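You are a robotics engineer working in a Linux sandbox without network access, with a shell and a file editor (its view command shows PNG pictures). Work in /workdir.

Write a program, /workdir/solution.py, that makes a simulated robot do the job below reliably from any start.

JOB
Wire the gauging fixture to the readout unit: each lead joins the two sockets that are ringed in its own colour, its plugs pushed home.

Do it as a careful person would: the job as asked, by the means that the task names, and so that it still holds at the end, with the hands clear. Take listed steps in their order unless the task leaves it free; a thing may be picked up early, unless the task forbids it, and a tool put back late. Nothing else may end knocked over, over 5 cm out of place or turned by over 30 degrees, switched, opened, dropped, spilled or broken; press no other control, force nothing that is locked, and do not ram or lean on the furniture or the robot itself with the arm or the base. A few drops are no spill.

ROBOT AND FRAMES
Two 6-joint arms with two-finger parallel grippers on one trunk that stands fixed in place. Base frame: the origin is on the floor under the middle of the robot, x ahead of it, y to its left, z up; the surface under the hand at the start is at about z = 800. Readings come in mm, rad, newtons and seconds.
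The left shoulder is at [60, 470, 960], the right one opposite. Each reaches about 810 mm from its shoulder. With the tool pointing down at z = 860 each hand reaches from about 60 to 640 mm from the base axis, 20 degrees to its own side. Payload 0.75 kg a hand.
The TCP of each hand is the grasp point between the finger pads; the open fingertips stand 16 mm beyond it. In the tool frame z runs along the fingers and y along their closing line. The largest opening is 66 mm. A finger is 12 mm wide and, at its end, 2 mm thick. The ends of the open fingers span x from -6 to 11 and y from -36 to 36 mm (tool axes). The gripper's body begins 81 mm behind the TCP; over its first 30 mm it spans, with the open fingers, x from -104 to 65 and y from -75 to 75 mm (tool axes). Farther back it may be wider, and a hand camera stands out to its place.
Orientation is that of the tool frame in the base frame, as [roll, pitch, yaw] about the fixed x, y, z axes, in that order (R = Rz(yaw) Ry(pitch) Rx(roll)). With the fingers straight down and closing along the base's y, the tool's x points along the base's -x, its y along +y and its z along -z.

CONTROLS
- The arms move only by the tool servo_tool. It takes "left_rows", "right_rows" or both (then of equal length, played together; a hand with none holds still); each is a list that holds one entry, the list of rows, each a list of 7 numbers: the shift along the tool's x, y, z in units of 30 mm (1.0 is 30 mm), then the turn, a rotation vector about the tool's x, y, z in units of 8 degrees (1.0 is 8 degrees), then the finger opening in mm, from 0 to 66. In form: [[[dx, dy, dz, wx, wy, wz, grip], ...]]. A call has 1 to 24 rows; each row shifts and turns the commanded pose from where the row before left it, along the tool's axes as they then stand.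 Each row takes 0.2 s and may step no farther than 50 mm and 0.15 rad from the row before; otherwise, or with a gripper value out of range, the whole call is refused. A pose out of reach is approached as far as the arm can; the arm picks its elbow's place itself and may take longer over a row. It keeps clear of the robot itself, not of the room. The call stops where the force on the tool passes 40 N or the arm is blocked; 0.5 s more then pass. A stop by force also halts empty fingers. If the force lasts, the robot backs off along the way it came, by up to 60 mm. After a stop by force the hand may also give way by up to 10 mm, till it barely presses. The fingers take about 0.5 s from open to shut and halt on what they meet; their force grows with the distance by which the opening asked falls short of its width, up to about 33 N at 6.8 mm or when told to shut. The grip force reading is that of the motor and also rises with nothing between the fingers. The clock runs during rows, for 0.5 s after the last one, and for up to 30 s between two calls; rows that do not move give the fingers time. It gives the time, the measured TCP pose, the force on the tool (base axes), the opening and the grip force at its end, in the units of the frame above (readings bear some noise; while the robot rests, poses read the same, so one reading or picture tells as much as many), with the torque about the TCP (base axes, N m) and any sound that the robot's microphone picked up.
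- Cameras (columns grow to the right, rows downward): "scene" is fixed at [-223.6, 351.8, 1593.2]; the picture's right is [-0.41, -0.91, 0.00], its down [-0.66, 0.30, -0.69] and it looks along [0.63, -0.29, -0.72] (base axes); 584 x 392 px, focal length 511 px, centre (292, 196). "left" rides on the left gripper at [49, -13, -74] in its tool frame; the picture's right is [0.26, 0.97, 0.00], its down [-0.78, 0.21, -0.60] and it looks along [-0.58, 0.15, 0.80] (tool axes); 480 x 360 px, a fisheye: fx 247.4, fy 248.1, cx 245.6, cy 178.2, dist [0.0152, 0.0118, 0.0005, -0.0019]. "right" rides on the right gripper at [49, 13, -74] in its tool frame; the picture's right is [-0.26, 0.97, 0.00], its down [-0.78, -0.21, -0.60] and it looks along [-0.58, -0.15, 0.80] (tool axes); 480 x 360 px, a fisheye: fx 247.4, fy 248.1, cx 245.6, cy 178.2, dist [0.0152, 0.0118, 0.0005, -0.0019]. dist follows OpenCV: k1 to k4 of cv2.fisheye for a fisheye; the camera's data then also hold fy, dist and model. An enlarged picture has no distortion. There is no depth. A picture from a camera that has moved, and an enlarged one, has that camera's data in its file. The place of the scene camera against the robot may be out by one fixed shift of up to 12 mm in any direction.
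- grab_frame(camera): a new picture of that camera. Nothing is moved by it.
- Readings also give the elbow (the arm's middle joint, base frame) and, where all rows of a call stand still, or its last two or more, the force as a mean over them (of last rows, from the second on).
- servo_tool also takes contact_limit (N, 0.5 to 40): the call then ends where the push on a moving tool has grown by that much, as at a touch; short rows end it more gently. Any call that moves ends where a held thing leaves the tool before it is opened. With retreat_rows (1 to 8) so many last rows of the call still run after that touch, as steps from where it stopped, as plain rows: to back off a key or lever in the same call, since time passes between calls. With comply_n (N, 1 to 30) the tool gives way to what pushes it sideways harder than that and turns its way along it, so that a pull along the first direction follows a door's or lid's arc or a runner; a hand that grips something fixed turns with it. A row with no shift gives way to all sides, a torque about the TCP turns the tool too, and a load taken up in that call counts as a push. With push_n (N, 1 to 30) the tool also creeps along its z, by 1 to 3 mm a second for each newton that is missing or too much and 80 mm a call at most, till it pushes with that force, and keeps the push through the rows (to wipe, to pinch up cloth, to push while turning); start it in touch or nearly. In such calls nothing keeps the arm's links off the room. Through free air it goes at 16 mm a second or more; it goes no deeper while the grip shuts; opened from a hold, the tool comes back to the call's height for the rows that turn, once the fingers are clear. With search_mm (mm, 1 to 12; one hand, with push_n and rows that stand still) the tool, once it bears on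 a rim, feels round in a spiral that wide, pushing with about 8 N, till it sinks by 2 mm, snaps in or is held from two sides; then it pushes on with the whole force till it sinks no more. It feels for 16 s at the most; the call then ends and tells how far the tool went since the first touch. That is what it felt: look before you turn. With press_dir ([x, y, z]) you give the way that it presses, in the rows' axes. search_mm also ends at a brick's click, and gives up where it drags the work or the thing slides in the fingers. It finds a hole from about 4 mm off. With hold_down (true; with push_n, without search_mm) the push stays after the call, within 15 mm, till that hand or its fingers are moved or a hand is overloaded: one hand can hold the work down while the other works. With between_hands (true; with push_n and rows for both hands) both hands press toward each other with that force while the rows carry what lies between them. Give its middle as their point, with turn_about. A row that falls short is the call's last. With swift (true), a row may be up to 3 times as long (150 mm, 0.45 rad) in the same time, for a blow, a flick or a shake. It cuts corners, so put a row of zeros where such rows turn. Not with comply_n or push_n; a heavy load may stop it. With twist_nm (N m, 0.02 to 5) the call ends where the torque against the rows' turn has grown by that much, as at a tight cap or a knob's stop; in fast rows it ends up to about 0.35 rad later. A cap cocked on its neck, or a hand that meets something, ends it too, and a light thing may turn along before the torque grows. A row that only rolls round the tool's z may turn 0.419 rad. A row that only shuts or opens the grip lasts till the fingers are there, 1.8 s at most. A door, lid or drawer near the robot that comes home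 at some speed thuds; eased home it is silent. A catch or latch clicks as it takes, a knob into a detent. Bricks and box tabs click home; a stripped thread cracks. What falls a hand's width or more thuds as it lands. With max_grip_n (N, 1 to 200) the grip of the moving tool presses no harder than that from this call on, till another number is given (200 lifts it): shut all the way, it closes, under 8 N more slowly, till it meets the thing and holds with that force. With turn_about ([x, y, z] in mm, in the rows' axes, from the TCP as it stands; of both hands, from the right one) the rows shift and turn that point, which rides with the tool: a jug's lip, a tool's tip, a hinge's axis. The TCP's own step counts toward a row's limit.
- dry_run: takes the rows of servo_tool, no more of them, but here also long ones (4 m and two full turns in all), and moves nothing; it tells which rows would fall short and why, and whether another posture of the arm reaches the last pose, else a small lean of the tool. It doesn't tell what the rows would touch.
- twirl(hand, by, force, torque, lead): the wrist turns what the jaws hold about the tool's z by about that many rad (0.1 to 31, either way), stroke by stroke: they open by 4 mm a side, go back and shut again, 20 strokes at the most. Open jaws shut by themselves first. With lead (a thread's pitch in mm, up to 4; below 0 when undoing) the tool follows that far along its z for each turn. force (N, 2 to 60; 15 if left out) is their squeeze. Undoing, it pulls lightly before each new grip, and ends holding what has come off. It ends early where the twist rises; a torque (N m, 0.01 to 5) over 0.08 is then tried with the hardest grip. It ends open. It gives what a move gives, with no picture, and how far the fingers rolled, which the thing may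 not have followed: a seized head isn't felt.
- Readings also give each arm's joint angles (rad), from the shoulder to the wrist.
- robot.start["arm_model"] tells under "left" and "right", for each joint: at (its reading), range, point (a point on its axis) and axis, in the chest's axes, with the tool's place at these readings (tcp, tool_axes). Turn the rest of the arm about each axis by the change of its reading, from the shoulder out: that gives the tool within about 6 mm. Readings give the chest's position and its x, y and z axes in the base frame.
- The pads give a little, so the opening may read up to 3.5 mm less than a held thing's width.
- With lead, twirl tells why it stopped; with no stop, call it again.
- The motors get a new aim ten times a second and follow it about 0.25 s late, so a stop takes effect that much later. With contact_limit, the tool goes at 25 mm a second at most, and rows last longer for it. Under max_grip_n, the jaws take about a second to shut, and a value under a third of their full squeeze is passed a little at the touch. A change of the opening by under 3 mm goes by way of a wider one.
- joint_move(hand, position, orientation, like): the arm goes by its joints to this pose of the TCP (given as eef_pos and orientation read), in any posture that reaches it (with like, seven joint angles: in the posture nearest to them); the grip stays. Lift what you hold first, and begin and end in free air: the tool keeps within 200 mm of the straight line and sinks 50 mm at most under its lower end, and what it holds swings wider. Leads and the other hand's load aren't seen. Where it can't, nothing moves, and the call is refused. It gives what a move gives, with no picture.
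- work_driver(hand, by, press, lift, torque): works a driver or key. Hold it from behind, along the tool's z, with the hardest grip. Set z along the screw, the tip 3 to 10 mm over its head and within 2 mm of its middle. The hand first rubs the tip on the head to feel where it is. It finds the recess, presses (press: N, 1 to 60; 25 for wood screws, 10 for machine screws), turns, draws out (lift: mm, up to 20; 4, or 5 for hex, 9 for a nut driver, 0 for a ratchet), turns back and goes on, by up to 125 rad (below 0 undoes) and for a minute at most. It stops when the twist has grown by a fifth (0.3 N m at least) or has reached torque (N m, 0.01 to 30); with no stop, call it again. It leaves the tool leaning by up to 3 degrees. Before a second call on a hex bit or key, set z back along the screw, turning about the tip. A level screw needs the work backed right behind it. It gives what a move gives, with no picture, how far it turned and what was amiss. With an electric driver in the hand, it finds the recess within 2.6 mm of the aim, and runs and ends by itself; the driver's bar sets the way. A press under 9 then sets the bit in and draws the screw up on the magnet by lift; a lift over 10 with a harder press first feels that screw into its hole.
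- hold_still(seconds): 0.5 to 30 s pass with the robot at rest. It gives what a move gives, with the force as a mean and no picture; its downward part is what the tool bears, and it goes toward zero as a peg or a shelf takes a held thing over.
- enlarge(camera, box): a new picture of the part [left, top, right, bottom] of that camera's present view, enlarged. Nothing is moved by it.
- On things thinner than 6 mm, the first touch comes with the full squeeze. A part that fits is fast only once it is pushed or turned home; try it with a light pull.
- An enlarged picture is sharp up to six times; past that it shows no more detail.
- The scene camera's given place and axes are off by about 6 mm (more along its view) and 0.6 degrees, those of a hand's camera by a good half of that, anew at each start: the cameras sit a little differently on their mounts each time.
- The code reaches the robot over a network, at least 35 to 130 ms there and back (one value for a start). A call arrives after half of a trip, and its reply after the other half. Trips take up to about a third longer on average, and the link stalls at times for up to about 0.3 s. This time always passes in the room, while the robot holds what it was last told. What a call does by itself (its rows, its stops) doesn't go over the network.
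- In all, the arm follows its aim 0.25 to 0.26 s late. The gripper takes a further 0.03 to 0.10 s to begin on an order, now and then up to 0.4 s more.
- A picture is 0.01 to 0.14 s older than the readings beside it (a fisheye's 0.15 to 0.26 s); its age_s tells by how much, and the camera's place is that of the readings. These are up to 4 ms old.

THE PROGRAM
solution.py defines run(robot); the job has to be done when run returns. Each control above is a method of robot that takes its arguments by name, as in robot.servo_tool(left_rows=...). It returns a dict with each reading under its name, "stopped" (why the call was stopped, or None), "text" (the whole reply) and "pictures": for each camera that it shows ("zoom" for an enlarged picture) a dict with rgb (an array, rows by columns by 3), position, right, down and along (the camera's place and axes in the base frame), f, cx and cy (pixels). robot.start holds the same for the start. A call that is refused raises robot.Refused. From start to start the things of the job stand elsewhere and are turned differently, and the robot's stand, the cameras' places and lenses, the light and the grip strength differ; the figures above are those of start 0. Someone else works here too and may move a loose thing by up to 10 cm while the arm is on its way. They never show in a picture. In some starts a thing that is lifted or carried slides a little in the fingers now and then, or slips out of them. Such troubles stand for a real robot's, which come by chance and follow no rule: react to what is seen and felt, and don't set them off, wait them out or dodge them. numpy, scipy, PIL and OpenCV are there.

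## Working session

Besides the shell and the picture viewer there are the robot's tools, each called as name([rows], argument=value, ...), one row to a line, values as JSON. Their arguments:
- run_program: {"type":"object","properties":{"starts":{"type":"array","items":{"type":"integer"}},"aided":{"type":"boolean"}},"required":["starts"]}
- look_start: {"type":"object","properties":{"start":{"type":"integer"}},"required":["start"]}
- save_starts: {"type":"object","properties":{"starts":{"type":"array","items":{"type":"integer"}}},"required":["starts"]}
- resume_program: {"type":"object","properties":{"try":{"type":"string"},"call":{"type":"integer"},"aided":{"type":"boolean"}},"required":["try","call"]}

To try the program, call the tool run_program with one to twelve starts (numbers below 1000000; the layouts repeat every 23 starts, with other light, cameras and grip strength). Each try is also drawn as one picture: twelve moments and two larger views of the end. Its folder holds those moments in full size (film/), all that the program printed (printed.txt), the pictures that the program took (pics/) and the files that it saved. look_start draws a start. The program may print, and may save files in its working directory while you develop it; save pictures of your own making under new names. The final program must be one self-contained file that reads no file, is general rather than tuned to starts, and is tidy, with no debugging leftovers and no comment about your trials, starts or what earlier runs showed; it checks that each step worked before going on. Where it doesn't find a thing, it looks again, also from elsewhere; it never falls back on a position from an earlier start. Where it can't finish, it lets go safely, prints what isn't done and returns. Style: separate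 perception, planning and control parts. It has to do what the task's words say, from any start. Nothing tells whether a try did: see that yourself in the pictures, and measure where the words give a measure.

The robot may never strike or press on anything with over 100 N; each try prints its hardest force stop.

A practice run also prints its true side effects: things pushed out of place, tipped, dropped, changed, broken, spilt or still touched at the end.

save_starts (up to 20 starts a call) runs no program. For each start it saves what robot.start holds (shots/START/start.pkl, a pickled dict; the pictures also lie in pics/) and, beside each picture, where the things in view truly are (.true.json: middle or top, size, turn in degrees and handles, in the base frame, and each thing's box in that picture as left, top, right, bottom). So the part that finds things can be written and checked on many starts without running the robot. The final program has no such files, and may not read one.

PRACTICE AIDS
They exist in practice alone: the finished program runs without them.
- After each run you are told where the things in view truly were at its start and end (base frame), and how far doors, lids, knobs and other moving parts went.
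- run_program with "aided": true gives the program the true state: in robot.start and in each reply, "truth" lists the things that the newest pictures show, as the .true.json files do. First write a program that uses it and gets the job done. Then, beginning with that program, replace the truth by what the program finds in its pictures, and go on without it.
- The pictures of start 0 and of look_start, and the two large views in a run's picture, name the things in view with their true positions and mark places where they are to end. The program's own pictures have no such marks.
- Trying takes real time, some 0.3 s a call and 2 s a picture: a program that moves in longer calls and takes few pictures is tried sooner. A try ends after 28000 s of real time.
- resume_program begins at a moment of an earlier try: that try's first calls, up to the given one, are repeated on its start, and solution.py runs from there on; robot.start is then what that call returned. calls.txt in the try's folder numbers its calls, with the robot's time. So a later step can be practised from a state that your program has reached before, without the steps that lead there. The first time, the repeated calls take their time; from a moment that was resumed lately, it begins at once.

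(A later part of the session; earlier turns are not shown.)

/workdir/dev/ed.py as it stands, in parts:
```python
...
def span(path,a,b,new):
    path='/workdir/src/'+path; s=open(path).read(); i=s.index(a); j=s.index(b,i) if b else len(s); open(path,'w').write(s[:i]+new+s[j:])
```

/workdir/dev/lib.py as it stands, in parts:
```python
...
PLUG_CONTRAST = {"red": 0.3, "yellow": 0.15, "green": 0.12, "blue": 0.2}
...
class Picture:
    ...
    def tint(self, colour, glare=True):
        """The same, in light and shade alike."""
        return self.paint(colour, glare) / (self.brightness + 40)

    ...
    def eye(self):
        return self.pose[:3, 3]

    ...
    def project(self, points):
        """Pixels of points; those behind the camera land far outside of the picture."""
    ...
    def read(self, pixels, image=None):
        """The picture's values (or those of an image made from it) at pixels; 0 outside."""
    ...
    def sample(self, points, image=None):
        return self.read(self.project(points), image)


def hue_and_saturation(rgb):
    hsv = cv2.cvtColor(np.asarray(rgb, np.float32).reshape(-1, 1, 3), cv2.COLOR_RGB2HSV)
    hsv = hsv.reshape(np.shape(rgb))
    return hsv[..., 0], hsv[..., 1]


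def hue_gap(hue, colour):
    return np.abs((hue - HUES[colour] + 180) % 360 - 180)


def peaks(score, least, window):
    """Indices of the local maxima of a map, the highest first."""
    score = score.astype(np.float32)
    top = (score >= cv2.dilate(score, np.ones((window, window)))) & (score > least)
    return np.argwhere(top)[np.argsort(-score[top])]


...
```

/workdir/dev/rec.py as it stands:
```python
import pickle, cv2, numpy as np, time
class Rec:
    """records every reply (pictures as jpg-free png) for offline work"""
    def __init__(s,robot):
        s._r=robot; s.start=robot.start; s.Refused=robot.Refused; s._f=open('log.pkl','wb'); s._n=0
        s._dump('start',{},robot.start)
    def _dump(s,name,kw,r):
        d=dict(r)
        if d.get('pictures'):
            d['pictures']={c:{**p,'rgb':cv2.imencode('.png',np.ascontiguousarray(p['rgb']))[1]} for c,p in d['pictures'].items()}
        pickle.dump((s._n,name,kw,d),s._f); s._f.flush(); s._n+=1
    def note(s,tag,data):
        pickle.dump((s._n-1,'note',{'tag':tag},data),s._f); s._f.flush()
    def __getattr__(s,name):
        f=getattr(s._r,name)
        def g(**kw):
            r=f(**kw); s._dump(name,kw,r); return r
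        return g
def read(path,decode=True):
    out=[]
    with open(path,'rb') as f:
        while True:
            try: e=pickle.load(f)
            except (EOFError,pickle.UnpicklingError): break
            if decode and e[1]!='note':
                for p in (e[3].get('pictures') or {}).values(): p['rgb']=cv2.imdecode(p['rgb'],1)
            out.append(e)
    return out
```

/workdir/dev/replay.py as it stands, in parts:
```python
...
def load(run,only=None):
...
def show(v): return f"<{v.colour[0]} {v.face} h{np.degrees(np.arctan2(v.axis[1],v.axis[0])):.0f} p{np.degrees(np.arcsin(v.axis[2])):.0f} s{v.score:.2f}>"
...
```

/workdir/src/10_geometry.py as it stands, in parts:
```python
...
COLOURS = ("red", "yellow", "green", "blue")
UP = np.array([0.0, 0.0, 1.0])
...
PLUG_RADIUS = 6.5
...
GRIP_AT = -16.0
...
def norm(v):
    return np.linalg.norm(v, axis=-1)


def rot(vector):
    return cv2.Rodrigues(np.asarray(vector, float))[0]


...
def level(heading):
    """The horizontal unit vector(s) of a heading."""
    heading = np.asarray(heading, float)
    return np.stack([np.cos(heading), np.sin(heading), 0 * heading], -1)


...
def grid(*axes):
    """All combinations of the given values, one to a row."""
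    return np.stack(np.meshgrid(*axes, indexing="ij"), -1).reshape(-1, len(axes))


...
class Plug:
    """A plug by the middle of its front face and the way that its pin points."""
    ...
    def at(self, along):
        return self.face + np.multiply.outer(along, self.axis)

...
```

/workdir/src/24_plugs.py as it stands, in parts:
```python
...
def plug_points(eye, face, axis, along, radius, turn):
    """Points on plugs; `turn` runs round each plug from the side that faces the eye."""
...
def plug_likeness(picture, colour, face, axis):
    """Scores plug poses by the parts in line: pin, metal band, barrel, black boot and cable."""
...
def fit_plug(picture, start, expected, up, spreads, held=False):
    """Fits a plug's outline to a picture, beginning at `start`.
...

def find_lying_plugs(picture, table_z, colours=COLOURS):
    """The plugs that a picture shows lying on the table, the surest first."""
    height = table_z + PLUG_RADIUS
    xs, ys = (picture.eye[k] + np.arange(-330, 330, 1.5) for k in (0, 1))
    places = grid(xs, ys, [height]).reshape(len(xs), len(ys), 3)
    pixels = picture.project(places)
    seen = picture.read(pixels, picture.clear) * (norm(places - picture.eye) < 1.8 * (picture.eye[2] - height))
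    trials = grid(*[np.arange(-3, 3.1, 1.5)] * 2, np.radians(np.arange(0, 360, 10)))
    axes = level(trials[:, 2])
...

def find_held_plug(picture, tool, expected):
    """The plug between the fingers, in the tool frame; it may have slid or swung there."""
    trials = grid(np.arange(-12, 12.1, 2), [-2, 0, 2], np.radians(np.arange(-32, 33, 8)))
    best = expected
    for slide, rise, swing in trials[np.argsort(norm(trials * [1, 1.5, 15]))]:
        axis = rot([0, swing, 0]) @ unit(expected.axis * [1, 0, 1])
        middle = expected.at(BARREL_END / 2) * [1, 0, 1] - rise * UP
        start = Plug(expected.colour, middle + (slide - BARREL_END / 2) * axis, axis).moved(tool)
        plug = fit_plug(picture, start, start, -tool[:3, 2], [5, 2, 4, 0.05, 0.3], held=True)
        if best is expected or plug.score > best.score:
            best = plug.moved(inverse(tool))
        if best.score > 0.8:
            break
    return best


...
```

```bash
cd /workdir; cat src/60_job.py; cat dev/build.py dev/trace.py dev/replay.py dev/ed.py
```

```text
# ======================================================================================
# The job
# ======================================================================================

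class Job:
    """Surveys the bench, connects the eight plugs and inspects them."""

    def __init__(self, robot):
        self.rig = Rig(robot)
        self.calibration, self.planner = self.rig.calibration, self.rig.planner
        self.plugged = self.planner.plugged
        self.lying = []

    # ------------------------------------------------------------ finding things

    def survey(self, kind):
        """Finds a device and calibrates its hand on it."""
        hand = OWN_HAND[kind]
        arm, side = self.rig.arm(hand), np.sign(self.calibration.chains[hand].shoulder[1])
        for x, y in itertools.product((460, 530, 390), (140, 20, 270, -110)):
            target = np.array([x, side * y, TABLE_Z + SOCKET_HEIGHT[kind]])
            joints = self.planner.view(hand, target, [np.pi], np.radians(50), 260)
            if joints is None:
                continue
            arm.travel(joints, MAX_OPENING, margin=70)
            pictures = [arm.look()]
            device = find_device(pictures[0], kind, self.calibration.table_z)
            if device is None:
                continue
            self.calibration.add_device(device)
            for joints in self.planner.calibration_views(hand, arm.joints, device, 7):
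                arm.travel(joints, margin=45)
                pictures.append(arm.look())
            if self.calibration.learn(pictures, kind, arm.width) >= 5:
                return
        raise Setback(f"the {kind} was not found")

    def note_plugs(self, picture):
        """Remembers the loose plugs that a picture shows, and gives them."""
        found = [plug for plug in find_lying_plugs(picture, self.calibration.table_z)
                 if self.planner.is_loose(plug, picture.eye)]
        self.lying = found + [old for old in self.lying if not any(
            new.colour == old.colour and norm(new.face - old.face) < 40 for new in found)]
        return found

    def forget(self, plug):
        self.lying = [other for other in self.lying if other is not plug]

    def remembered(self, kind, colour):
        """The likeliest remembered plug for a socket: the nearer end, while both are loose."""
        home = self.planner.home_of_plugs(kind)[0]
        reach = np.inf if any(colour == plugged for _, plugged in self.plugged) else 270
        plugs = [plug for plug in self.lying if plug.colour == colour and norm(plug.face - home) < reach]
        return max(plugs, key=lambda plug: plug.score - norm(plug.face - home) / 1000, default=None)

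    def scan(self, place, kind):
        """Looks down at a place with whichever hand reaches it, the device's own hand first."""
        outward = self.planner.home_of_plugs(kind)[1]
        heading = np.arctan2(-outward[1], -outward[0])
        for hand in sorted(HANDS, key=lambda hand: hand != OWN_HAND[kind]):
            joints = self.planner.view(hand, place, [heading, np.pi], np.radians(88), 170)
            if joints is not None:
                arm = self.rig.arm(hand)
                arm.travel(joints, MAX_OPENING, margin=20)
                self.note_plugs(arm.look())
                return

    def search(self, kind, colour):
        """Gives plugs that may be the one for a socket, looking over the bench as needed."""
        places, hints = self.planner.search_places(kind), 6
        while hints:
            plug = self.remembered(kind, colour)
            if plug is not None:
                hints -= 1
                yield plug
                self.forget(plug)
            elif places:
                self.scan(places.pop(0), kind)
            else:
                return

    def close_in(self, plug, kind, usual):
        """Hovers over a plug till it is seen to lie still there; gives it and its grasp."""
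        grasp = self.planner.grasp_for(plug, kind, self.lying, usual)
        for _ in range(4):
            if grasp is None:
                return None
            arm = self.rig.arm(grasp.hand)
            arm.travel(self.planner.posture(grasp.hand, grasp.hover), grasp.opening)
            self.forget(plug)
            found = [new for new in self.note_plugs(arm.look(plug.at(GRIP_AT), 55)) if new.colour == plug.colour]
            found = found or [new for new in self.note_plugs(arm.look()) if new.colour == plug.colour]
            if not found:
                return None
            before, plug = plug, found[0]
            grasp = self.planner.grasp_for(plug, kind, self.lying, usual)
            if (grasp and grasp.hand == arm.hand and norm(plug.face - before.face) < 12
                    and angle_between(plug.axis, before.axis) < 0.2):
                return plug, grasp
        return None

    # ------------------------------------------------------------ connecting

    def pick(self, kind, colour, opening):
        """Finds and lifts the plug for a socket; gives the arm and the plug in its tool frame."""
        for plug in self.search(kind, colour):
            aim = self.close_in(plug, kind, opening)
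            if aim is not None:
                plug, grasp = aim
                arm = self.rig.arms[grasp.hand]
                return arm, arm.take(grasp, plug), plug
        raise Setback("no loose plug was found")

    def line_up(self, arm, held, kind):
        """Holds the plug before its socket and measures both there; gives the insertion."""
        device = self.calibration.device(kind)
        socket = device.socket(held.colour)
        for _ in range(3):
            side = self.planner.plugging_side(arm.hand, held, kind)
            if side is None:
                raise Setback("the plug cannot go in as it is held")
            goal = plugging_pose(held, device.inward, socket, side, stand_off(held))
            if norm(apply(arm.pose, held.face) - socket) < stand_off(held) + 10:
                arm.glide(goal)
            else:
                arm.travel(self.planner.posture(arm.hand, goal), step=30)
            if not arm.holds_plug:
                raise Setback("the plug slipped out")
            picture = arm.look(apply(arm.pose, held.face), 45)
            before, held = held, find_held_plug(picture, self.calibration.tool_pose(arm.hand, picture.joints), held)
            if held.score < 0.45:
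                raise Setback("the plug was not seen in the fingers")
            if angle_between(held.axis, before.axis) < 0.12:
                break
        ring = measure_ring(picture, device, socket, held.colour)
        if ring is not None and ring[1] < 0.5:
            socket = ring[0]
        return Insertion(arm, held, socket, device.inward, side)

    def plug_in(self, arm, held, kind):
        """Inserts the held plug and lets go of it once it is fast."""
        for shift in (0.0, 0.0, 2.5, -2.5):
            insertion = self.line_up(arm, held, kind)
            held = insertion.held
            insertion.socket = insertion.socket + shift * insertion.side
            self.rig.sounds = ""
            if insertion.enter() and insertion.push() and insertion.withstands_pull():
                self.plugged.add((kind, held.colour))
                arm.let_go()
                return
            insertion.withdraw()
        raise Setback("the plug did not go home")

    def put_down(self, arm, held, kind):
        """Lays a held plug on the bench, handy for the device."""
        for pose in self.planner.resting_poses(held, kind, self.lying):
            joints = self.planner.posture(arm.hand, shifted(pose, HOVER * UP))
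            if joints is not None and self.planner.posture(arm.hand, pose) is not None:
                arm.travel(joints, step=30)
                arm.glide(pose)
                self.lying.append(held.moved(arm.pose))
                return

    def connect(self, kind, colour):
        """Gets one plug into its socket, beginning anew after a setback."""
        for opening in (21.0, 21.0, 17.0, 25.0, 17.0):
            held = None
            try:
                arm, held, plug = self.pick(kind, colour, opening)
                self.forget(plug)
                self.plug_in(arm, held, kind)
                return
            except Setback as setback:
                print(f"{colour} at the {kind}: {setback}")
                self.recover(held, kind)
                if "no loose" in str(setback):
                    return

    def recover(self, held, kind):
        """Frees the hands after a setback."""
        for arm in self.rig.arms.values():
            if held is not None and arm.holds_plug:
                try:
                    self.put_down(arm, held, kind)
                except Setback as setback:
                    print(f"putting the plug down: {setback}")
            if arm.opening == 0 or self.planner.height([arm.pose], RELEASE) < 20:
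                arm.let_go()

    # ------------------------------------------------------------ inspecting

    def inspect(self, kind):
        """Looks at a device from up to three sides; gives the gap of each plug that is seen."""
        arm, device = self.rig.arm(OWN_HAND[kind]), self.calibration.device(kind)
        target, gaps = device.middle - 15 * device.inward, {}
        for turn, elevation in INSPECTION_VIEWS[kind]:
            joints = self.planner.view(arm.hand, target, [device.yaw + np.radians(180 + turn)], np.radians(elevation), 190)
            if joints is None or len(gaps) == len(COLOURS):
                continue
            arm.travel(joints, MAX_OPENING, margin=50)
            picture = arm.look(target, 85)
            for colour in device.colours:
                plug = find_socketed_plug(picture, device, colour)
                if plug.score > 0.4:
                    gaps.setdefault(colour, (device.socket(colour) - plug.face) @ device.inward)
                elif socket_is_empty(picture, device, colour):
                    gaps.setdefault(colour, np.inf)
        return gaps

    def run(self):
        for arm in self.rig.arms.values():
            arm.anchor()
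        for kind in ("fixture", "readout"):
            self.survey(kind)
        for kind in ("readout", "fixture"):
            colours = self.calibration.device(kind).colours
            for colour in colours[::-1] if kind == "readout" else colours:
                self.connect(kind, colour)
        for kind in ("fixture", "readout"):
            print(kind, {colour: round(float(gap), 1) for colour, gap in self.inspect(kind).items()})
        for hand in HANDS:
            self.rig.park(hand)


def run(robot):
    Job(robot).run()
import glob,sys
src=''.join(open(f).read() for f in sorted(glob.glob('/workdir/src/[0-9]*.py')))
open('/workdir/dev/lib.py','w').write(src)
if len(sys.argv)>1:
    open('/workdir/solution.py','w').write(src.rstrip()+'\n' if sys.argv[1]=='final' else src+'\n\n'+open(sys.argv[1]).read())
import sys,time as _time; sys.path.insert(0,'/workdir/dev')
from rec import Rec
import pickle, traceback
np.set_printoptions(precision=1,suppress=True,linewidth=200)
LOG=open('my.txt','w'); STATE={}; CAP=600
def say(*a):
    r=STATE.get('rec'); print('%3d'%(r._n-1 if r else 0),'%5.1f'%(STATE['job'].rig.reply['t'] if 'job' in STATE else 0),*a,file=LOG,flush=True)
def show(v):
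    if isinstance(v,Plug): return f"<{v.colour[0]} {v.face} h{np.degrees(np.arctan2(v.axis[1],v.axis[0])):.0f} p{np.degrees(np.arcsin(v.axis[2])):.0f} s{v.score:.2f}>"
    if isinstance(v,Grasp): return f"<G {v.hand[0]} o{v.opening:.0f} lean{np.degrees(np.arcsin(v.pose[2,0])):.0f} roll{np.degrees(np.arcsin(v.pose[2,1])):.0f}>"
    if isinstance(v,Device): return f"<{v.kind} {v.middle} {v.yaw:.3f}>"
    if isinstance(v,Insertion): return f"<I {show(v.held)} d{v.socket-STATE['job'].calibration.device('fixture' if v.inward[2]<-.5 else 'readout').socket(v.held.colour)} side{np.round(v.side,2).tolist()}>"
    if isinstance(v,(list,tuple)): return '['+' '.join(map(show,v))+']'
    if isinstance(v,(float,np.floating)): return '%.2f'%v
    if isinstance(v,(Arm,Picture,Job,Planner,Calibration)): return ''
    if isinstance(v,np.ndarray) and v.ndim>1: return ''
    return str(v)
def wrapf(owner,name,args=False,extra=None):
    f=globals()[name] if owner is None else getattr(owner,name)
    def g(*a,**k):
        try: r=f(*a,**k)
        except Setback as e: say(name,'SETBACK',e); raise
        say(name,*(show(x) for x in a[1:] if args),'->',show(r),extra(*a) if extra else '')
        return r
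    if owner is None: globals()[name]=g
    else: setattr(owner,name,g)
def where(I):
    tip=apply(I.arm.pose,I.held.at(PIN_LENGTH))-I.socket
    return f"{np.array([tip@np.cross(I.inward,I.side),tip@I.side,I.gap])} {I.arm.rig.sounds} w{I.arm.width}"
for o,n,a,e in [(Job,'survey',1,lambda s,k:show(s.calibration.device(k))+str(np.round(s.calibration.values[OWN_HAND[k]]*np.r_[[57.3]*6,1,1,1,[57.3]*3],1))+show(s.calibration.table_z)),(Calibration,'learn',0,None),(Calibration,'fit',0,lambda s:len(s.ring_sightings)),(Job,'note_plugs',0,None),(Job,'close_in',1,None),(Arm,'take',0,lambda s,*a:s.width),
    (Arm,'settle',0,lambda s,goal,point,*a:apply(s.pose,point)-apply(goal,point)),(None,'find_held_plug',0,None),(Job,'line_up',0,None),(Insertion,'enter',0,where),(Insertion,'push',0,where),(Insertion,'withstands_pull',0,where),(Job,'connect',1,None),(Job,'put_down',0,None),(Job,'inspect',0,None)]+STATE.get('more',[]):
    wrapf(o,n,a,e)
_call=Rig.call
def call(self,control,**k):
    if self.reply['t']>CAP: raise RuntimeError('practice cap')
    s=_call(self,control,**k)
    if s or self.reply.get('heard'): say('   !',control,s or '',self.reply.get('heard',''))
    return s
Rig.call=call
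def run(robot):
    STATE['rec']=robot=Rec(robot); STATE['job']=job=Job(robot); t=_time.process_time()
    try: job.run()
    except Exception: traceback.print_exc(file=LOG); print(traceback.format_exc()[-200:])
    finally:
        say('cpu',round(_time.process_time()-t)); c=job.calibration
        pickle.dump(dict(values=c.values,first={k:(d.kind,d.middle,d.yaw,d.colours) for k,d in c.first_seen.items()},plugged=job.plugged),open('cal.pkl','wb'))
import sys; sys.path.insert(0,'/workdir/dev')
from lib import *; from rec import read; from cal1 import pictures; from m import montage; import pickle,glob,time
np.set_printoptions(precision=1,suppress=True,linewidth=200)
def load(run,only=None):
    run=glob.glob(f'/workdir/runs/{run}*')[0]
    L=read(run+'/log.pkl',decode=False); cal=Calibration(L[0][3]); c=pickle.load(open(run+'/cal.pkl','rb'))
    for k,v in c['first'].items(): cal.add_device(Device(*v))
    cal.values=c['values']
    keep=[]
    for e in L:
        if e[1] in('grab_frame','enlarge'):
            if only is not None and not only(e[0]): continue
            for p in e[3]['pictures'].values(): p['rgb']=cv2.imdecode(p['rgb'],1)
        keep.append(e)
    for p in L[0][3]['pictures'].values(): p['rgb']=cv2.imdecode(p['rgb'],1)
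    return L,cal,{P.n:P for P in pictures(keep,cal)}
def draw(P,plugs=(),mask=True):
    im=P.rgb[:,:,::-1].copy()
    if mask: cv2.drawContours(im,cv2.findContours((P.clear<.5).astype(np.uint8),cv2.RETR_LIST,cv2.CHAIN_APPROX_SIMPLE)[0],-1,(255,0,255),1)
    for p in plugs:
        for q in outline_pixels(P,p,outline_marks(P.eye,p,False)): cv2.circle(im,tuple(np.rint(np.clip(q,-99,999)).astype(int)),1,(0,0,0),-1)
    return im
def show(v): return f"<{v.colour[0]} {v.face} h{np.degrees(np.arctan2(v.axis[1],v.axis[0])):.0f} p{np.degrees(np.arcsin(v.axis[2])):.0f} s{v.score:.2f}>"
if __name__=='__main__':
    ns=list(map(int,sys.argv[2:])); L,cal,Ps=load(sys.argv[1],lambda n:n in ns)
    montage([draw(Ps[n]) for n in ns],min(len(ns),3 if len(ns)<7 else 4),'/workdir/view/a.png',ns,1 if len(ns)<7 else .8)
def sub(path,a,b):
    path='/workdir/src/'+path; s=open(path).read(); assert s.count(a)==1,(path,a,s.count(a)); open(path,'w').write(s.replace(a,b))
def span(path,a,b,new):
    path='/workdir/src/'+path; s=open(path).read(); i=s.index(a); j=s.index(b,i) if b else len(s); open(path,'w').write(s[:i]+new+s[j:])
```

```bash
cd /workdir; cat dev/pl2.py; cat dev/res.py; cat dev/cal1.py | head -40; cat dev/rec.py; ls runs; ls shots
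```

```text
import sys; sys.path.insert(0,'/workdir/dev')
from replay import *
np.set_printoptions(precision=2)
good={(c,z):[] for c in COLOURS for z in 'rz'};bad=[];missed=[];low=[];T=0;N=0
stride=int(sys.argv[1])
for run in sys.argv[2:]:
    txt=open(glob.glob(f'/workdir/runs/{run}*')[0]+'/my.txt').read().splitlines()
    ns=sorted({int(l.split()[0]) for l in txt if ' note_plugs ' in l})[::stride]
    L,cal,Ps=load(run,lambda n:n in ns); pl=Planner(cal)
    for n,P in Ps.items():
        TP=[(t['name'].split()[0],np.array(t['centre'])+[6,-1,0]) for t in P.truth or [] if t['name'].endswith('plug')]
        t=time.time(); F=find_lying_plugs(P,cal.table_z); T+=time.time()-t;N+=1; hit=set()
        pl.plugged={('fixture' if p[2]>850 else 'readout',c) for c,p in TP if p[2]>820}
        for f in F:
            if not pl.is_loose(f,P.eye): continue
            m=[k for k,(c,p) in enumerate(TP) if c==f.colour and norm(p-f.at(-14.))<11]
            if m:
                good[f.colour,'z' if P.dist is None else 'r'].append(f.score); hit.add(m[0])
                if f.score<.45: low.append((run,n,f.colour[0],round(float(f.score),2)))
            else: bad.append((round(float(f.score),2),run,n,f.colour[0],f.face[:2].round().astype(int).tolist()))
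        for k,(c,p) in enumerate(TP):
            if k not in hit and 800<p[2]<812 and P.sample(p+25*level(np.arange(8)*np.pi/4)*[.5,1,1],P.clear).min()>.99 and norm(p-P.eye)<1.5*(P.eye[2]-806): missed.append((run,n,c[0],int(norm(p-P.eye))))
for c in good:
    if good[c]: print(c,len(good[c]),np.percentile(good[c],[0,10,50,90]))
print('low',low[:20]);print('bad',len(bad),sorted(bad)[::-1][:12]); print('missed',len(missed),missed[:30]); print(T/N)
import sys; sys.path.insert(0,'/workdir/dev')
from replay import *
np.set_printoptions(precision=2)
def collect(run):
    txt=open(glob.glob(f'/workdir/runs/{run}*')[0]+'/my.txt').read().splitlines()
    ns={int(l.split()[0]) for l in txt if ' find_held_plug ' in l}; end=max(int(l.split()[0]) for l in txt if ' survey ' in l)
    L,cal,Ps=load(run,lambda n:n in ns or n<=end)
    return L,cal,Ps,end
if __name__=='__main__':
  for run in sys.argv[1:]:
    L,cal,Ps,end=collect(run)
    for n,P in Ps.items():
        k='fixture' if P.hand=='left' else 'readout'; d=cal.device(k); out=[]
        for i,c in enumerate(d.colours):
            r=measure_ring(P,d,d.sockets[i],c,reach=3 if n<=end else 5)
            if r: out.append((P.project(r[0])-P.project(d.sockets[i]))/P.focal[0]*norm(r[0]-P.eye))
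        print(n,P.hand[0],P.joints,*out)
import sys; sys.path.insert(0,'/workdir/dev')
from lib import *; from rec import read; from m import montage; import time, pickle
np.set_printoptions(precision=2,suppress=True,linewidth=200)
def pictures(L,cal):
    out=[];r=L[0][3]
    for n,name,kw,d in L[1:]:
        if name in('grab_frame','enlarge'):
            h=kw['camera']; p=list(d['pictures'].values())[0]
            if h=='scene': P=Picture(p,stated_pose(p))
            else:
                q=cal.chains[h].solve(stated_pose(p)@inverse(cal.stated_mounts[h]),np.array(r[h+'_joint angles'])[Chain.JOINTS])[0]
                P=Picture(p,cal.camera_pose(h,q),h,q); P.width=r[h+'_width']; P.hide_fingers(cal.tool_pose(h,q),P.width)
            P.n=n;P.truth=d.get('truth');P.rgb=p['rgb'];P.shot=p;out.append(P)
        elif 'left_eef_pos' in d: r=d
    return out
if __name__=='__main__':
    L=read(sys.argv[1]+'/log.pkl'); cal=Calibration(L[0][3]); Ps=pictures(L,cal)
    cal.add_device(Device('fixture',np.array([434,252,866.]),0.,('blue','green','yellow','red')))
    cal.add_device(Device('readout',np.array([395,-17,829.]),0.,('green','red','blue','yellow')))
    cal.spreads['fixture']=cal.spreads['readout']=np.array([60,60,5,0.2])
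    for reach in (16,6,3):
        cal.ring_sightings=[]; t=time.time()
        for P in Ps:
            P.pose=cal.camera_pose(P.hand,P.joints)
            for k in('fixture','readout'):
                d=cal.device(k)
                if norm(d.middle-P.eye)>330: continue
                s=sight_rings(P,d,reach)
                if len(s)>=2: cal.add_rings(P,k,s)
        t1=time.time(); m=cal.fit()
        print(reach,len(cal.ring_sightings),sum(len(s[3]) for s in cal.ring_sightings),m,round(t1-t,1),round(time.time()-t1,1))
    for h in HANDS: v=cal.values[h]; print(h,np.degrees(v[:6]),v[6:9],np.degrees(v[9:]),cal.mount(h)[:3,3])
    print(cal.table_z,cal.device('fixture'),cal.device('readout'))
    E=[]
    for hand,joints,kind,numbers,rays,weights in cal.ring_sightings:
        local=apply(inverse(cal.camera_pose(hand,joints)),cal.device(kind).sockets[numbers]); E+=list(((unit(local)-rays)*247)[weights>0.8])
    E=np.array(E);print(E.mean(0),E.std(0),np.percentile(norm(E),[50,90,99]))
    pickle.dump(cal,open(sys.argv[1]+'/cal.pkl','wb'))
import pickle, cv2, numpy as np, time
class Rec:
    """records every reply (pictures as jpg-free png) for offline work"""
    def __init__(s,robot):
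        s._r=robot; s.start=robot.start; s.Refused=robot.Refused; s._f=open('log.pkl','wb'); s._n=0
        s._dump('start',{},robot.start)
    def _dump(s,name,kw,r):
        d=dict(r)
        if d.get('pictures'):
            d['pictures']={c:{**p,'rgb':cv2.imencode('.png',np.ascontiguousarray(p['rgb']))[1]} for c,p in d['pictures'].items()}
        pickle.dump((s._n,name,kw,d),s._f); s._f.flush(); s._n+=1
    def note(s,tag,data):
        pickle.dump((s._n-1,'note',{'tag':tag},data),s._f); s._f.flush()
    def __getattr__(s,name):
        f=getattr(s._r,name)
        def g(**kw):
            r=f(**kw); s._dump(name,kw,r); return r
        return g
def read(path,decode=True):
    out=[]
    with open(path,'rb') as f:
        while True:
            try: e=pickle.load(f)
            except (EOFError,pickle.UnpicklingError): break
            if decode and e[1]!='note':
                for p in (e[3].get('pictures') or {}).values(): p['rgb']=cv2.imdecode(p['rgb'],1)
            out.append(e)
    return out
002_start1
004_start0
005_start0
005_start23
006_start0
007_start0
008_start0
009_start0
010_start0
011_start0
012_start0
013_start0
014_start0
015_start15
015_start6
0
1
10
11
12
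13
14
15
16
17
18
19
2
20
21
22
3
4
5
6
7
8
9
```

```bash
cd /workdir; python dev/build.py; python dev/replay.py 015_start6 100 132; cat runs/015_start6*/my.txt | cut -c1-220 | head -120
```

```text
 22  46.8 fit -> 0.25 5
 22  46.8 fit -> 0.23 8
 22  46.8 fit -> 0.24 8
 22  46.8 learn -> 8 
 22  46.8 survey fixture -> None <fixture [425.8 158.  868.9] -0.005>[ 0.   0.1 -0.2 -0.9  1.6  0.1 -2.2  0.5  8.2 -0.   0.6  0.1]801.75
 42  92.9 fit -> 0.24 12
 42  92.9 fit -> 0.26 16
 42  92.9 fit -> 0.26 16
 42  92.9 learn -> 8 
 42  92.9 survey readout -> None <readout [ 397.3 -117.7  827.6] -0.008>[-0.1  0.4 -0.1 -1.  -1.4 -5.7 -4.2  5.2 -3.7  0.3 -0.2  0.4]798.83
 45 101.5 note_plugs -> [<y [ 364.4 -248.   805. ] h-91 p-0 s0.74> <r [ 317.  -238.7  805.8] h-87 p1 s0.69> <b [ 330.  -244.2  805.8] h-90 p0 s0.46>] 
 47 104.3 note_plugs -> [<y [ 364.9 -247.6  805.5] h-91 p0 s0.90> <b [ 330.6 -243.9  805.6] h-89 p1 s0.82> <r [ 316.7 -238.5  806.2] h-92 p2 s0.58>] 
 47 104.3 close_in <y [ 364.4 -248.   805. ] h-91 p-0 s0.74> readout 21.00 -> [<y [ 364.9 -247.6  805.5] h-91 p0 s0.90> <G r o21 lean30 roll-6>] 
 49 107.0 settle -> 0.64 [-1.4  0.4  0.2]
 51 109.8 take -> <y [17.4 -1.4 22.6] h0 p30 s0.90> 11.5
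 54 116.6 find_held_plug -> <y [17.2  0.1 22.9] h0 p29 s0.92> 
 54 116.6 line_up -> <I <y [17.2  0.1 22.9] h0 p29 s0.92> d[ 0.   0.5 -0.8] side[0.0, 0.0, 1.0]> 
 57 119.8 settle -> 1.59 [ 0.5 -0.9  1.3]
 58 121.8 enter -> True [0.9 0.9 6.3]  w11.5
 59 123.6    ! servo_tool  snap
 59 123.6 push -> True [0.6 0.6 1.2] snap w11.5
 60 124.8 withstands_pull -> True [1.  0.9 1.5] snap w11.5
 62 127.1 connect readout yellow -> None 
 65 133.3 note_plugs -> [<r [ 317.2 -238.4  805.7] h-88 p1 s0.79> <b [ 331.2 -243.8  805.2] h-87 p0 s0.69>] 
 65 133.3 close_in <b [ 330.6 -243.9  805.6] h-89 p1 s0.82> readout 21.00 -> [<b [ 331.2 -243.8  805.2] h-87 p0 s0.69> <G r o16 lean30 roll0>] 
 69 137.8 settle -> 2.73 [3.5 0.1 2.3]
 71 140.8 take -> <b [16.7  3.5 23. ] h-0 p29 s0.69> 11.5
 73 146.2 find_held_plug -> <b [16.8  0.1 23.4] h0 p30 s0.98> 
 73 146.2 line_up -> <I <b [16.8  0.1 23.4] h0 p30 s0.98> d[ 0.   0.4 -0.2] side[0.0, 0.0, 1.0]> 
 75 148.7 settle -> 0.76 [0.5 0.7 0.1]
 76 150.4 enter -> True [0.3 0.1 7.4]  w11.5
 77 152.2    ! servo_tool  snap
 77 152.2 push -> True [0. 0. 1.] snap w11.5
 78 153.4 withstands_pull -> True [0.3 0.2 1.3] snap w11.5
 80 155.9 connect readout blue -> None 
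 82 161.4 note_plugs -> [<r [ 315.5 -239.   805.7] h-88 p1 s0.86>] 
 82 161.4 close_in <r [ 317.2 -238.4  805.7] h-88 p1 s0.79> readout 21.00 -> [<r [ 315.5 -239.   805.7] h-88 p1 s0.86> <G r o21 lean30 roll0>] 
 84 164.0 settle -> 0.96 [-0.5 -0.4 -0.9]
 86 166.7 take -> <r [18.1 -0.6 19.9] h-0 p29 s0.86> 11.5
 88 171.7 find_held_plug -> <r [17.7  0.  20.2] h0 p29 s0.98> 
 88 171.7 line_up -> <I <r [17.7  0.  20.2] h0 p29 s0.98> d[ 0.   0.6 -0.3] side[0.0, 0.0, 1.0]> 
 89 173.0 settle -> 0.72 [-1.8  0.5  0.1]
 90 174.8 enter -> True [1.1 0.4 7.2]  w11.5
 91 176.4    ! servo_tool  snap
 91 176.4 push -> True [0.5 0.1 1. ] snap w11.5
 92 177.3 withstands_pull -> True [0.8 0.3 1.1] snap w11.5
 94 179.7 connect readout red -> None 
 96 185.1 note_plugs -> [] 
 98 187.9 note_plugs -> [] 
100 191.4 note_plugs -> [] 
102 196.0 note_plugs -> [] 
105 203.8 note_plugs -> [] 
109 216.0 note_plugs -> [<g [256.1 205.5 805.4] h95 p0 s0.71> <y [345.9 269.7 805.4] h98 p0 s0.53> <r [286.7 280.4 805.3] h89 p-0 s0.42>] 
112 226.8 note_plugs -> [] 
114 230.0 note_plugs -> [] 
117 239.7 note_plugs -> [<g [256.6 205.5 805.7] h92 p0 s0.85> <y [344.6 270.1 804.9] h101 p-1 s0.77> <r [286.7 280.4 805.6] h89 p0 s0.72> <b [318.1 285.5 805.7] h88 p1 s0.65>] 
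119 242.4 note_plugs -> [] 
123 253.1 note_plugs -> [] 
127 264.9 note_plugs -> [<b [319.8 286.7 805.6] h84 p1 s0.44> <y [343.6 270.1 805.3] h107 p0 s0.42>] 
129 267.8 note_plugs -> [<r [285.2 281.5 805.6] h90 p0 s0.68> <b [316.7 286.4 805.5] h89 p1 s0.56> <y [345.2 271.6 805.1] h99 p-0 s0.55>] 
129 267.8 connect readout green -> None 
132 279.2 note_plugs -> [<r [285.9 281.  804.8] h89 p-1 s0.83> <b [318.5 285.5 805.4] h83 p-0 s0.50>] 
132 279.2 close_in <b [316.7 286.4 805.5] h89 p1 s0.56> fixture 21.00 -> [<b [318.5 285.5 805.4] h83 p-0 s0.50> <G l o21 lean30 roll0>] 
134 281.9 settle -> 0.97 [ 0.2  1.  -0.9]
136 284.9 take -> <b [17.4 -0.  19.9] h0 p30 s0.50> 11.5
139 292.2 find_held_plug -> <b [16.4  0.3 20.1] h1 p33 s0.94> 
139 292.2 line_up -> <I <b [16.4  0.3 20.1] h1 p33 s0.94> d[ 0.1 -0.4  0. ] side[-0.99, 0.11, 0.0]> 
141 294.4 settle -> 0.56 [-0.5 -0.2  0.5]
142 296.4 enter -> True [-0.3  0.8  6. ]  w11.5
143 298.2    ! servo_tool  snap
143 298.2 push -> True [-0.6  0.6 -0. ] snap w11.5
144 299.4 withstands_pull -> True [-0.4  0.7  0.3] snap w11.5
146 301.9 connect fixture blue -> None 
149 308.8 note_plugs -> [<g [256.4 205.2 805.4] h93 p-0 s0.72>] 
149 308.8 close_in <g [256.6 205.5 805.7] h92 p0 s0.85> fixture 21.00 -> [<g [256.4 205.2 805.4] h93 p-0 s0.72> <G l o21 lean30 roll0>] 
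151 311.6 settle -> 0.65 [-1.2  1.1 -0.1]
153 314.3 take -> <g [16.9  1.2 20.6] h0 p31 s0.72> 11.5
156 322.6 find_held_plug -> <g [15.3  0.1 19.5] h0 p28 s0.98> 
156 322.6 line_up -> <I <g [15.3  0.1 19.5] h0 p28 s0.98> d[-0.3 -0.3  0. ] side[-0.4, 0.91, 0.0]> 
157 323.9 settle -> 0.84 [0.7 0.2 1.5]
158 325.7 enter -> True [-0.6  0.3  6. ]  w11.5
159 327.4    ! servo_tool  snap
159 327.4 push -> True [-0.7  0.2  0.2] snap w11.5
160 328.6 withstands_pull -> True [-0.8  0.2  0.4] snap w11.5
162 331.1 connect fixture green -> None 
165 338.6 note_plugs -> [<y [342.7 270.7 805.4] h106 p0 s0.66>] 
165 338.6 close_in <y [345.2 271.6 805.1] h99 p-0 s0.55> fixture 21.00 -> [<y [342.7 270.7 805.4] h106 p0 s0.66> <G l o21 lean22 roll6>] 
167 341.4 settle -> 0.74 [-0.   1.5 -0.4]
169 344.1 take -> <y [17.  -0.3 18.6] h0 p22 s0.66> 11.5
172 350.8 find_held_plug -> <y [15.4 -0.  18.5] h-0 p23 s0.98> 
172 350.8 line_up -> <I <y [15.4 -0.  18.5] h-0 p23 s0.98> d[-0.4 -0.1  0. ] side[-0.2, 0.98, 0.0]> 
174 353.2 settle -> 0.61 [ 0.1 -0.2  1.7]
175 354.8 enter -> True [-0.8 -0.3  5.8]  w11.5
176 356.4    ! servo_tool  snap
176 356.4 push -> True [-1.  -0.3  0.3] snap w11.5
177 357.4 withstands_pull -> True [-1.2 -0.4  0.6] snap w11.5
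179 359.9 connect fixture yellow -> None 
182 369.2 note_plugs -> [<r [288.5 280.4 805.9] h83 p1 s0.51>] 
182 369.2 close_in <r [285.9 281.  804.8] h89 p-1 s0.83> fixture 21.00 -> [<r [288.5 280.4 805.9] h83 p1 s0.51> <G l o21 lean30 roll0>] 
184 371.8 settle -> 0.76 [ 0.4  1.5 -0.5]
186 374.6 take -> <r [16.9 -0.2 19.7] h0 p29 s0.51> 11.5
189 382.2 find_held_plug -> <r [15.6  0.1 18.7] h0 p27 s0.96> 
189 382.2 line_up -> <I <r [15.6  0.1 18.7] h0 p27 s0.96> d[-0.7  0.   0. ] side[-0.2, 0.98, 0.0]> 
192 385.5 settle -> 0.87 [-0.7  0.  -1.7]
193 386.9 enter -> True [-0.8 -0.   5.9]  w11.5
194 388.8    ! servo_tool  snap
194 388.8 push -> True [-0.7 -0.2  0.3] snap w11.5
195 389.8 withstands_pull -> True [-0.9 -0.1  0.6] snap w11.5
197 392.1 connect fixture red -> None 
200 400.4 inspect -> {'blue': np.float64(0.2352753251178683), 'green': np.float64(0.5163509380281539), 'yellow': np.float64(0.27479051963246093), 'red': np.float64(1.1907084379320167)} 
205 415.9 inspect -> {'green': inf, 'red': np.float64(0.3350517240114277), 'blue': np.float64(0.3223867964946998), 'yellow': np.float64(0.4974855241096651)} 
207 423.7 cpu 19
```

View /workdir/view/a.png

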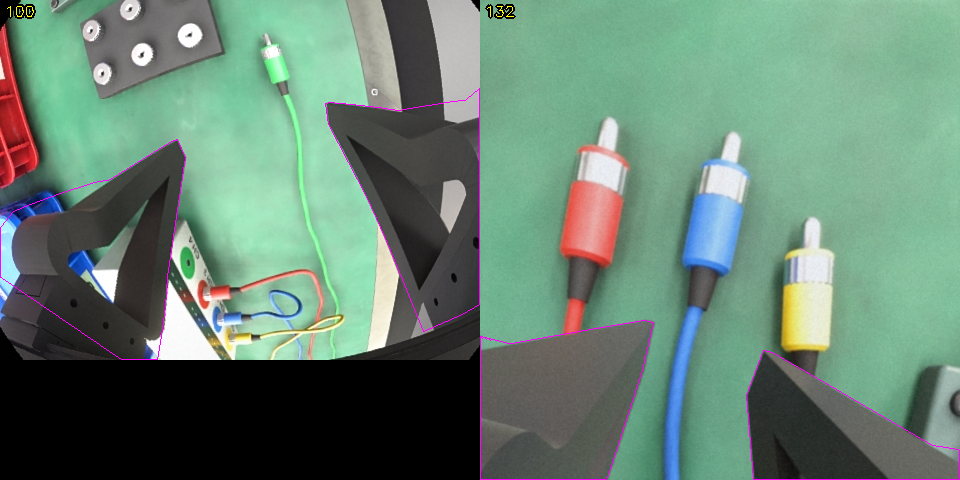

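```bash
cd /workdir; cat > /tmp/e.py <<'EOF'
import sys; sys.path.insert(0,'/workdir/dev')
from ed import *
span('24_plugs.py','def find_lying_plugs','def find_held_plug','''def small_blobs(layer, least, count):
    """Indices of spots of a plug's width that stand out in a map with cells of 1.5 mm."""
    tiny, small, large = (cv2.getStructuringElement(cv2.MORPH_ELLIPSE, (n, n)) for n in (3, least, 15))
    layer = cv2.morphologyEx(layer, cv2.MORPH_CLOSE, tiny)
    return cv2.morphologyEx(layer, cv2.MORPH_OPEN, small) - cv2.morphologyEx(layer, cv2.MORPH_OPEN, large)


def fit_lying_plug(picture, guess):
    """Fits a plug on the table near a guess, from several headings if the first fits badly."""
    best = guess
    for turn in (0, 0.12, -0.12):
        axis = rot(turn * UP) @ guess.axis
        start = Plug(guess.colour, guess.at(GRIP_AT) - GRIP_AT * axis, axis)
        plug = fit_plug(picture, start, start, UP, [5, 5, 0.4, 0.3, 0.02])
        best = max(best, plug, key=lambda plug: plug.score)
        if best.score > 0.8:
            break
    barrel = grid([-13, -22], [PLUG_RADIUS], np.radians([-50, -25, 0, 25, 50])).T
    hue, _ = hue_and_saturation(picture.sample(plug_points(picture.eye, best.face, best.axis, *barrel)).mean(0))
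    best.score *= np.sqrt(plug_likeness(picture, best.colour, best.face, best.axis))
    return best if best.score > 0.3 and hue_gap(hue, best.colour) < 30 else None


def find_lying_plugs(picture, table_z):
    """The plugs that a picture shows lying on the table, the surest first.

    It tries all headings at each spot that may be a coloured barrel or a black boot.
    """
    height = table_z + PLUG_RADIUS
    xs, ys = (picture.eye[k] + np.arange(-330, 330, 1.5) for k in (0, 1))
    places = grid(xs, ys, [height]).reshape(len(xs), len(ys), 3)
    pixels = picture.project(places)
    seen = picture.read(pixels, picture.clear) * (norm(places - picture.eye) < 1.8 * (picture.eye[2] - height))

    def spots(image, width, least):
        tiny, small, large = (cv2.getStructuringElement(cv2.MORPH_ELLIPSE, (n, n)) for n in (3, width, 15))
        layer = cv2.morphologyEx(picture.read(pixels, image), cv2.MORPH_CLOSE, tiny)
        blobs = cv2.morphologyEx(layer, cv2.MORPH_OPEN, small) - cv2.morphologyEx(layer, cv2.MORPH_OPEN, large)
        return places[tuple(peaks(cv2.GaussianBlur(blobs * seen, (0, 0), 0.6 * width), least, 7)[:12].T)]

    trials = grid(*[np.arange(-3, 3.1, 1.5)] * 2, np.radians(np.arange(0, 360, 10)))
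    axes = level(trials[:, 2])
    boots = [(place, -30.0) for place in spots(-np.log(picture.brightness + 20), 3, 0.15)]
    plugs = []
    for colour in COLOURS:
        barrels = [(place, -17.5) for place in spots(picture.tint(colour), 5, 0.15 * PLUG_CONTRAST[colour])]
        for place, along in barrels + boots:
            if any(norm(plug.at(along) - place) < 6 for plug in plugs if plug.score > 0.6):
                continue
            faces = place + trials * [1, 1, 0] - along * axes
            likeness = plug_likeness(picture, colour, faces, axes)
            if likeness.max() > 0.12:
                plug = fit_lying_plug(picture, Plug(colour, faces[likeness.argmax()], axes[likeness.argmax()]))
                plugs += [plug] if plug else []
    plugs.sort(key=lambda plug: -plug.score)
    return [plug for k, plug in enumerate(plugs)
            if all(norm(plug.at(-17) - other.at(-17)) > 10 for other in plugs[:k])]


''')
span('24_plugs.py','def small_blobs','def fit_lying_plug','')
EOF
python dev/pl2.py 1 013_start0 014_start0 015_start6 015_start15 2>&1 | cut -c1-900; python /tmp/e.py; python dev/build.py; python dev/pl2.py 1 013_start0 014_start0 015_start6 015_start15 2>&1 | cut -c1-900
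```

```text
Traceback (most recent call last):
  File "/workdir/dev/pl2.py", line 9, in <module>
    L,cal,Ps=load(run,lambda n:n in ns); pl=Planner(cal)
             ~~~~^^^^^^^^^^^^^^^^^^^^^^
  File "/workdir/dev/replay.py", line 6, in load
    L=read(run+'/log.pkl',decode=False); cal=Calibration(L[0][3]); c=pickle.load(open(run+'/cal.pkl','rb'))
                                                                                 ~~~~^^^^^^^^^^^^^^^^^^^^^
FileNotFoundError: [Errno 2] No such file or directory: '/workdir/runs/013_start0/cal.pkl'
Traceback (most recent call last):
  File "/workdir/dev/pl2.py", line 9, in <module>
    L,cal,Ps=load(run,lambda n:n in ns); pl=Planner(cal)
             ~~~~^^^^^^^^^^^^^^^^^^^^^^
  File "/workdir/dev/replay.py", line 6, in load
    L=read(run+'/log.pkl',decode=False); cal=Calibration(L[0][3]); c=pickle.load(open(run+'/cal.pkl','rb'))
                                                                                 ~~~~^^^^^^^^^^^^^^^^^^^^^
FileNotFoundError: [Errno 2] No such file or directory: '/workdir/runs/013_start0/cal.pkl'
```

```bash
cd /workdir; python dev/pl2.py 1 014_start0 015_start6 015_start15 2>&1 | cut -c1-900
```

```text
('red', 'r') 52 [0.32 0.4  0.61 0.71]
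('red', 'z') 9 [0.61 0.75 0.85 0.88]
('yellow', 'r') 70 [0.32 0.46 0.64 0.72]
('yellow', 'z') 21 [0.39 0.57 0.8  0.85]
('green', 'r') 36 [0.36 0.48 0.76 0.85]
('green', 'z') 7 [0.32 0.32 0.41 0.78]
('blue', 'r') 36 [0.31 0.36 0.5  0.64]
('blue', 'z') 18 [0.31 0.34 0.44 0.87]
low [('014_start0', 47, 'y', 0.39), ('014_start0', 116, 'g', 0.33), ('014_start0', 122, 'g', 0.32), ('014_start0', 137, 'g', 0.34), ('014_start0', 145, 'g', 0.41), ('014_start0', 164, 'b', 0.37), ('014_start0', 169, 'b', 0.42), ('014_start0', 171, 'b', 0.45), ('014_start0', 192, 'r', 0.41), ('014_start0', 192, 'b', 0.36), ('014_start0', 195, 'b', 0.37), ('014_start0', 198, 'b', 0.42), ('014_start0', 200, 'b', 0.34), ('014_start0', 252, 'b', 0.31), ('014_start0', 279, 'r', 0.4), ('014_start0', 287, 'b', 0.41), ('014_start0', 304, 'b', 0.44), ('014_start0', 304, 'g', 0.42), ('014_start0', 306, 'b', 0.33), ('014_start0', 346, 'b', 0.43)]
bad 16 [(0.94, '015_start15', 165, 'y', [384, 314]), (0.89, '015_start15', 127, 'r', [333, 306]), (0.87, '015_start15', 185, 'r', [334, 306]), (0.87, '015_start15', 145, 'r', [333, 306]), (0.86, '015_start15', 127, 'b', [369, 324]), (0.84, '015_start15', 145, 'g', [319, 323]), (0.84, '015_start15', 127, 'y', [388, 313]), (0.84, '015_start15', 127, 'g', [319, 322]), (0.84, '015_start15', 125, 'b', [369, 325]), (0.83, '015_start15', 125, 'r', [333, 307]), (0.83, '015_start15', 125, 'g', [319, 323]), (0.77, '015_start15', 165, 'r', [335, 306])]
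missed 35 [('014_start0', 48, 'g', 172), ('014_start0', 176, 'r', 224), ('014_start0', 176, 'b', 227), ('014_start0', 217, 'g', 237), ('014_start0', 263, 'r', 219), ('014_start0', 263, 'b', 222), ('014_start0', 263, 'y', 210), ('014_start0', 353, 'r', 219), ('014_start0', 353, 'b', 222), ('014_start0', 440, 'r', 218), ('014_start0', 440, 'b', 221), ('014_start0', 543, 'r', 218), ('014_start0', 644, 'r', 219), ('014_start0', 735, 'r', 213), ('014_start0', 775, 'r', 235), ('014_start0', 837, 'r', 214), ('014_start0', 877, 'r', 235), ('014_start0', 940, 'r', 213), ('014_start0', 1023, 'r', 233), ('014_start0', 1069, 'r', 212), ('015_start6', 100, 'g', 176), ('015_start6', 109, 'b', 196), ('015_start15', 125, 'g', 178), ('015_start15', 125, 'r', 176), ('015_start15', 125, 'b', 182), ('015_start15', 125, 'y', 187), ('015_start15', 127, 'g', 160), ('015_start15', 127, 'r', 154), ('015_start15'
0.9225722093273092
```

```bash
cd /workdir; cat > /tmp/t.py <<'EOF'
import sys; sys.path.insert(0,'/workdir/dev')
from replay import *
L,cal,Ps=load('015_start6',lambda n:n in (100,132)); picture=P=Ps[100]
height = cal.table_z + PLUG_RADIUS
xs, ys = (picture.eye[k] + np.arange(-330, 330, 1.5) for k in (0, 1))
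places = grid(xs, ys, [height]).reshape(len(xs), len(ys), 3)
pixels = picture.project(places)
seen = picture.read(pixels, picture.clear) * (norm(places - picture.eye) < 1.8 * (picture.eye[2] - height))
def spots(image, width, least):
    tiny, small, large = (cv2.getStructuringElement(cv2.MORPH_ELLIPSE, (n, n)) for n in (3, width, 15))
    layer = cv2.morphologyEx(picture.read(pixels, image), cv2.MORPH_CLOSE, tiny)
    blobs = cv2.morphologyEx(layer, cv2.MORPH_OPEN, small) - cv2.morphologyEx(layer, cv2.MORPH_OPEN, large)
    B=cv2.GaussianBlur(blobs * seen, (0, 0), 0.6 * width); pk=tuple(peaks(B, least, 7)[:40].T)
    return np.c_[places[pk][:,:2],B[pk]*100]
print(spots(-np.log(picture.brightness + 20), 3, 0.15).T); print(spots(picture.tint('green'), 5, 0.15*.12).T)
print([ (t['name'],t['centre']) for t in P.truth if 'plug' in t['name']])
print([show(p) for p in find_lying_plugs(Ps[132],cal.table_z)])
EOF
python /tmp/t.py
```

```text
[[ 430.5  430.5  432.   528.   376.5  526.5  526.5  526.5  526.5  526.5  376.5  532.5  388.5  289.5  388.5  328.5  426.   409.5  409.5  390.   346.5  427.5  381.   306.   325.5  553.5  552.   409.5
   289.5  427.5  390.   408.   315.   334.5  447.   409.5  453.   289.5  370.5  370.5]
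 [-125.8  -80.8 -100.3 -323.8  -71.8 -349.3 -380.8 -371.8 -403.3 -419.8 -118.3 -266.8 -194.8 -290.8 -163.3 -343.3 -332.8 -392.8 -161.8  -98.8  -70.3 -374.8 -331.3  -37.3 -328.3 -274.3 -331.3  -74.8
  -121.3 -359.8  -82.3 -121.3  -77.8 -107.8 -421.3 -350.8 -430.3  -46.3 -380.8 -350.8]
 [  86.6   84.6   79.6   75.5   72.8   68.3   67.1   67.    64.7   63.7   63.7   52.4   49.9   45.    43.8   35.1   34.9   31.9   31.5   31.2   30.    29.9   29.7   29.    28.9   28.4   27.8   27.3
    26.1   25.9   25.8   25.8   24.    23.1   22.5   21.4   21.3   21.1   19.3   18.2]]
[[ 414.   408.   412.5  304.5  433.5  327.   336.   433.5  408.   390.   558.   318.   375.   292.5  393.   285.   390.   232.5  274.5  292.5  289.5  232.5  274.5  408.   291.   288.   240. ]
 [-152.8 -169.3 -403.3  -70.3  -92.8  -79.3 -115.3 -136.3 -113.8  -92.8 -287.8 -361.3 -118.3 -304.3 -212.8 -133.3 -133.3 -271.3  -73.3 -193.3 -155.8 -341.8  -50.8 -316.3 -229.3 -278.8 -148.3]
 [  31.5   29.3   19.8   13.    12.1   11.8   11.2   10.6    9.4    7.1    6.8    6.5    6.     4.     3.9    3.5    3.5    3.4    3.1    3.     2.9    2.6    2.5    2.5    2.4    2.3    1.8]]
[('green plug', [260.0, 189.0, 806.0]), ('green plug', [286.0, -307.0, 806.0]), ('red plug', [289.0, 265.0, 806.0]), ('red plug', [378.0, -135.0, 830.0]), ('blue plug', [320.0, 269.0, 807.0]), ('blue plug', [378.0, -95.0, 830.0]), ('yellow plug', [350.0, 255.0, 807.0]), ('yellow plug', [378.0, -55.0, 830.0])]
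['<r [285.9 281.  804.8] h89 p-1 s0.83>', '<b [317.  285.6 804.9] h89 p-1 s0.78>']
```

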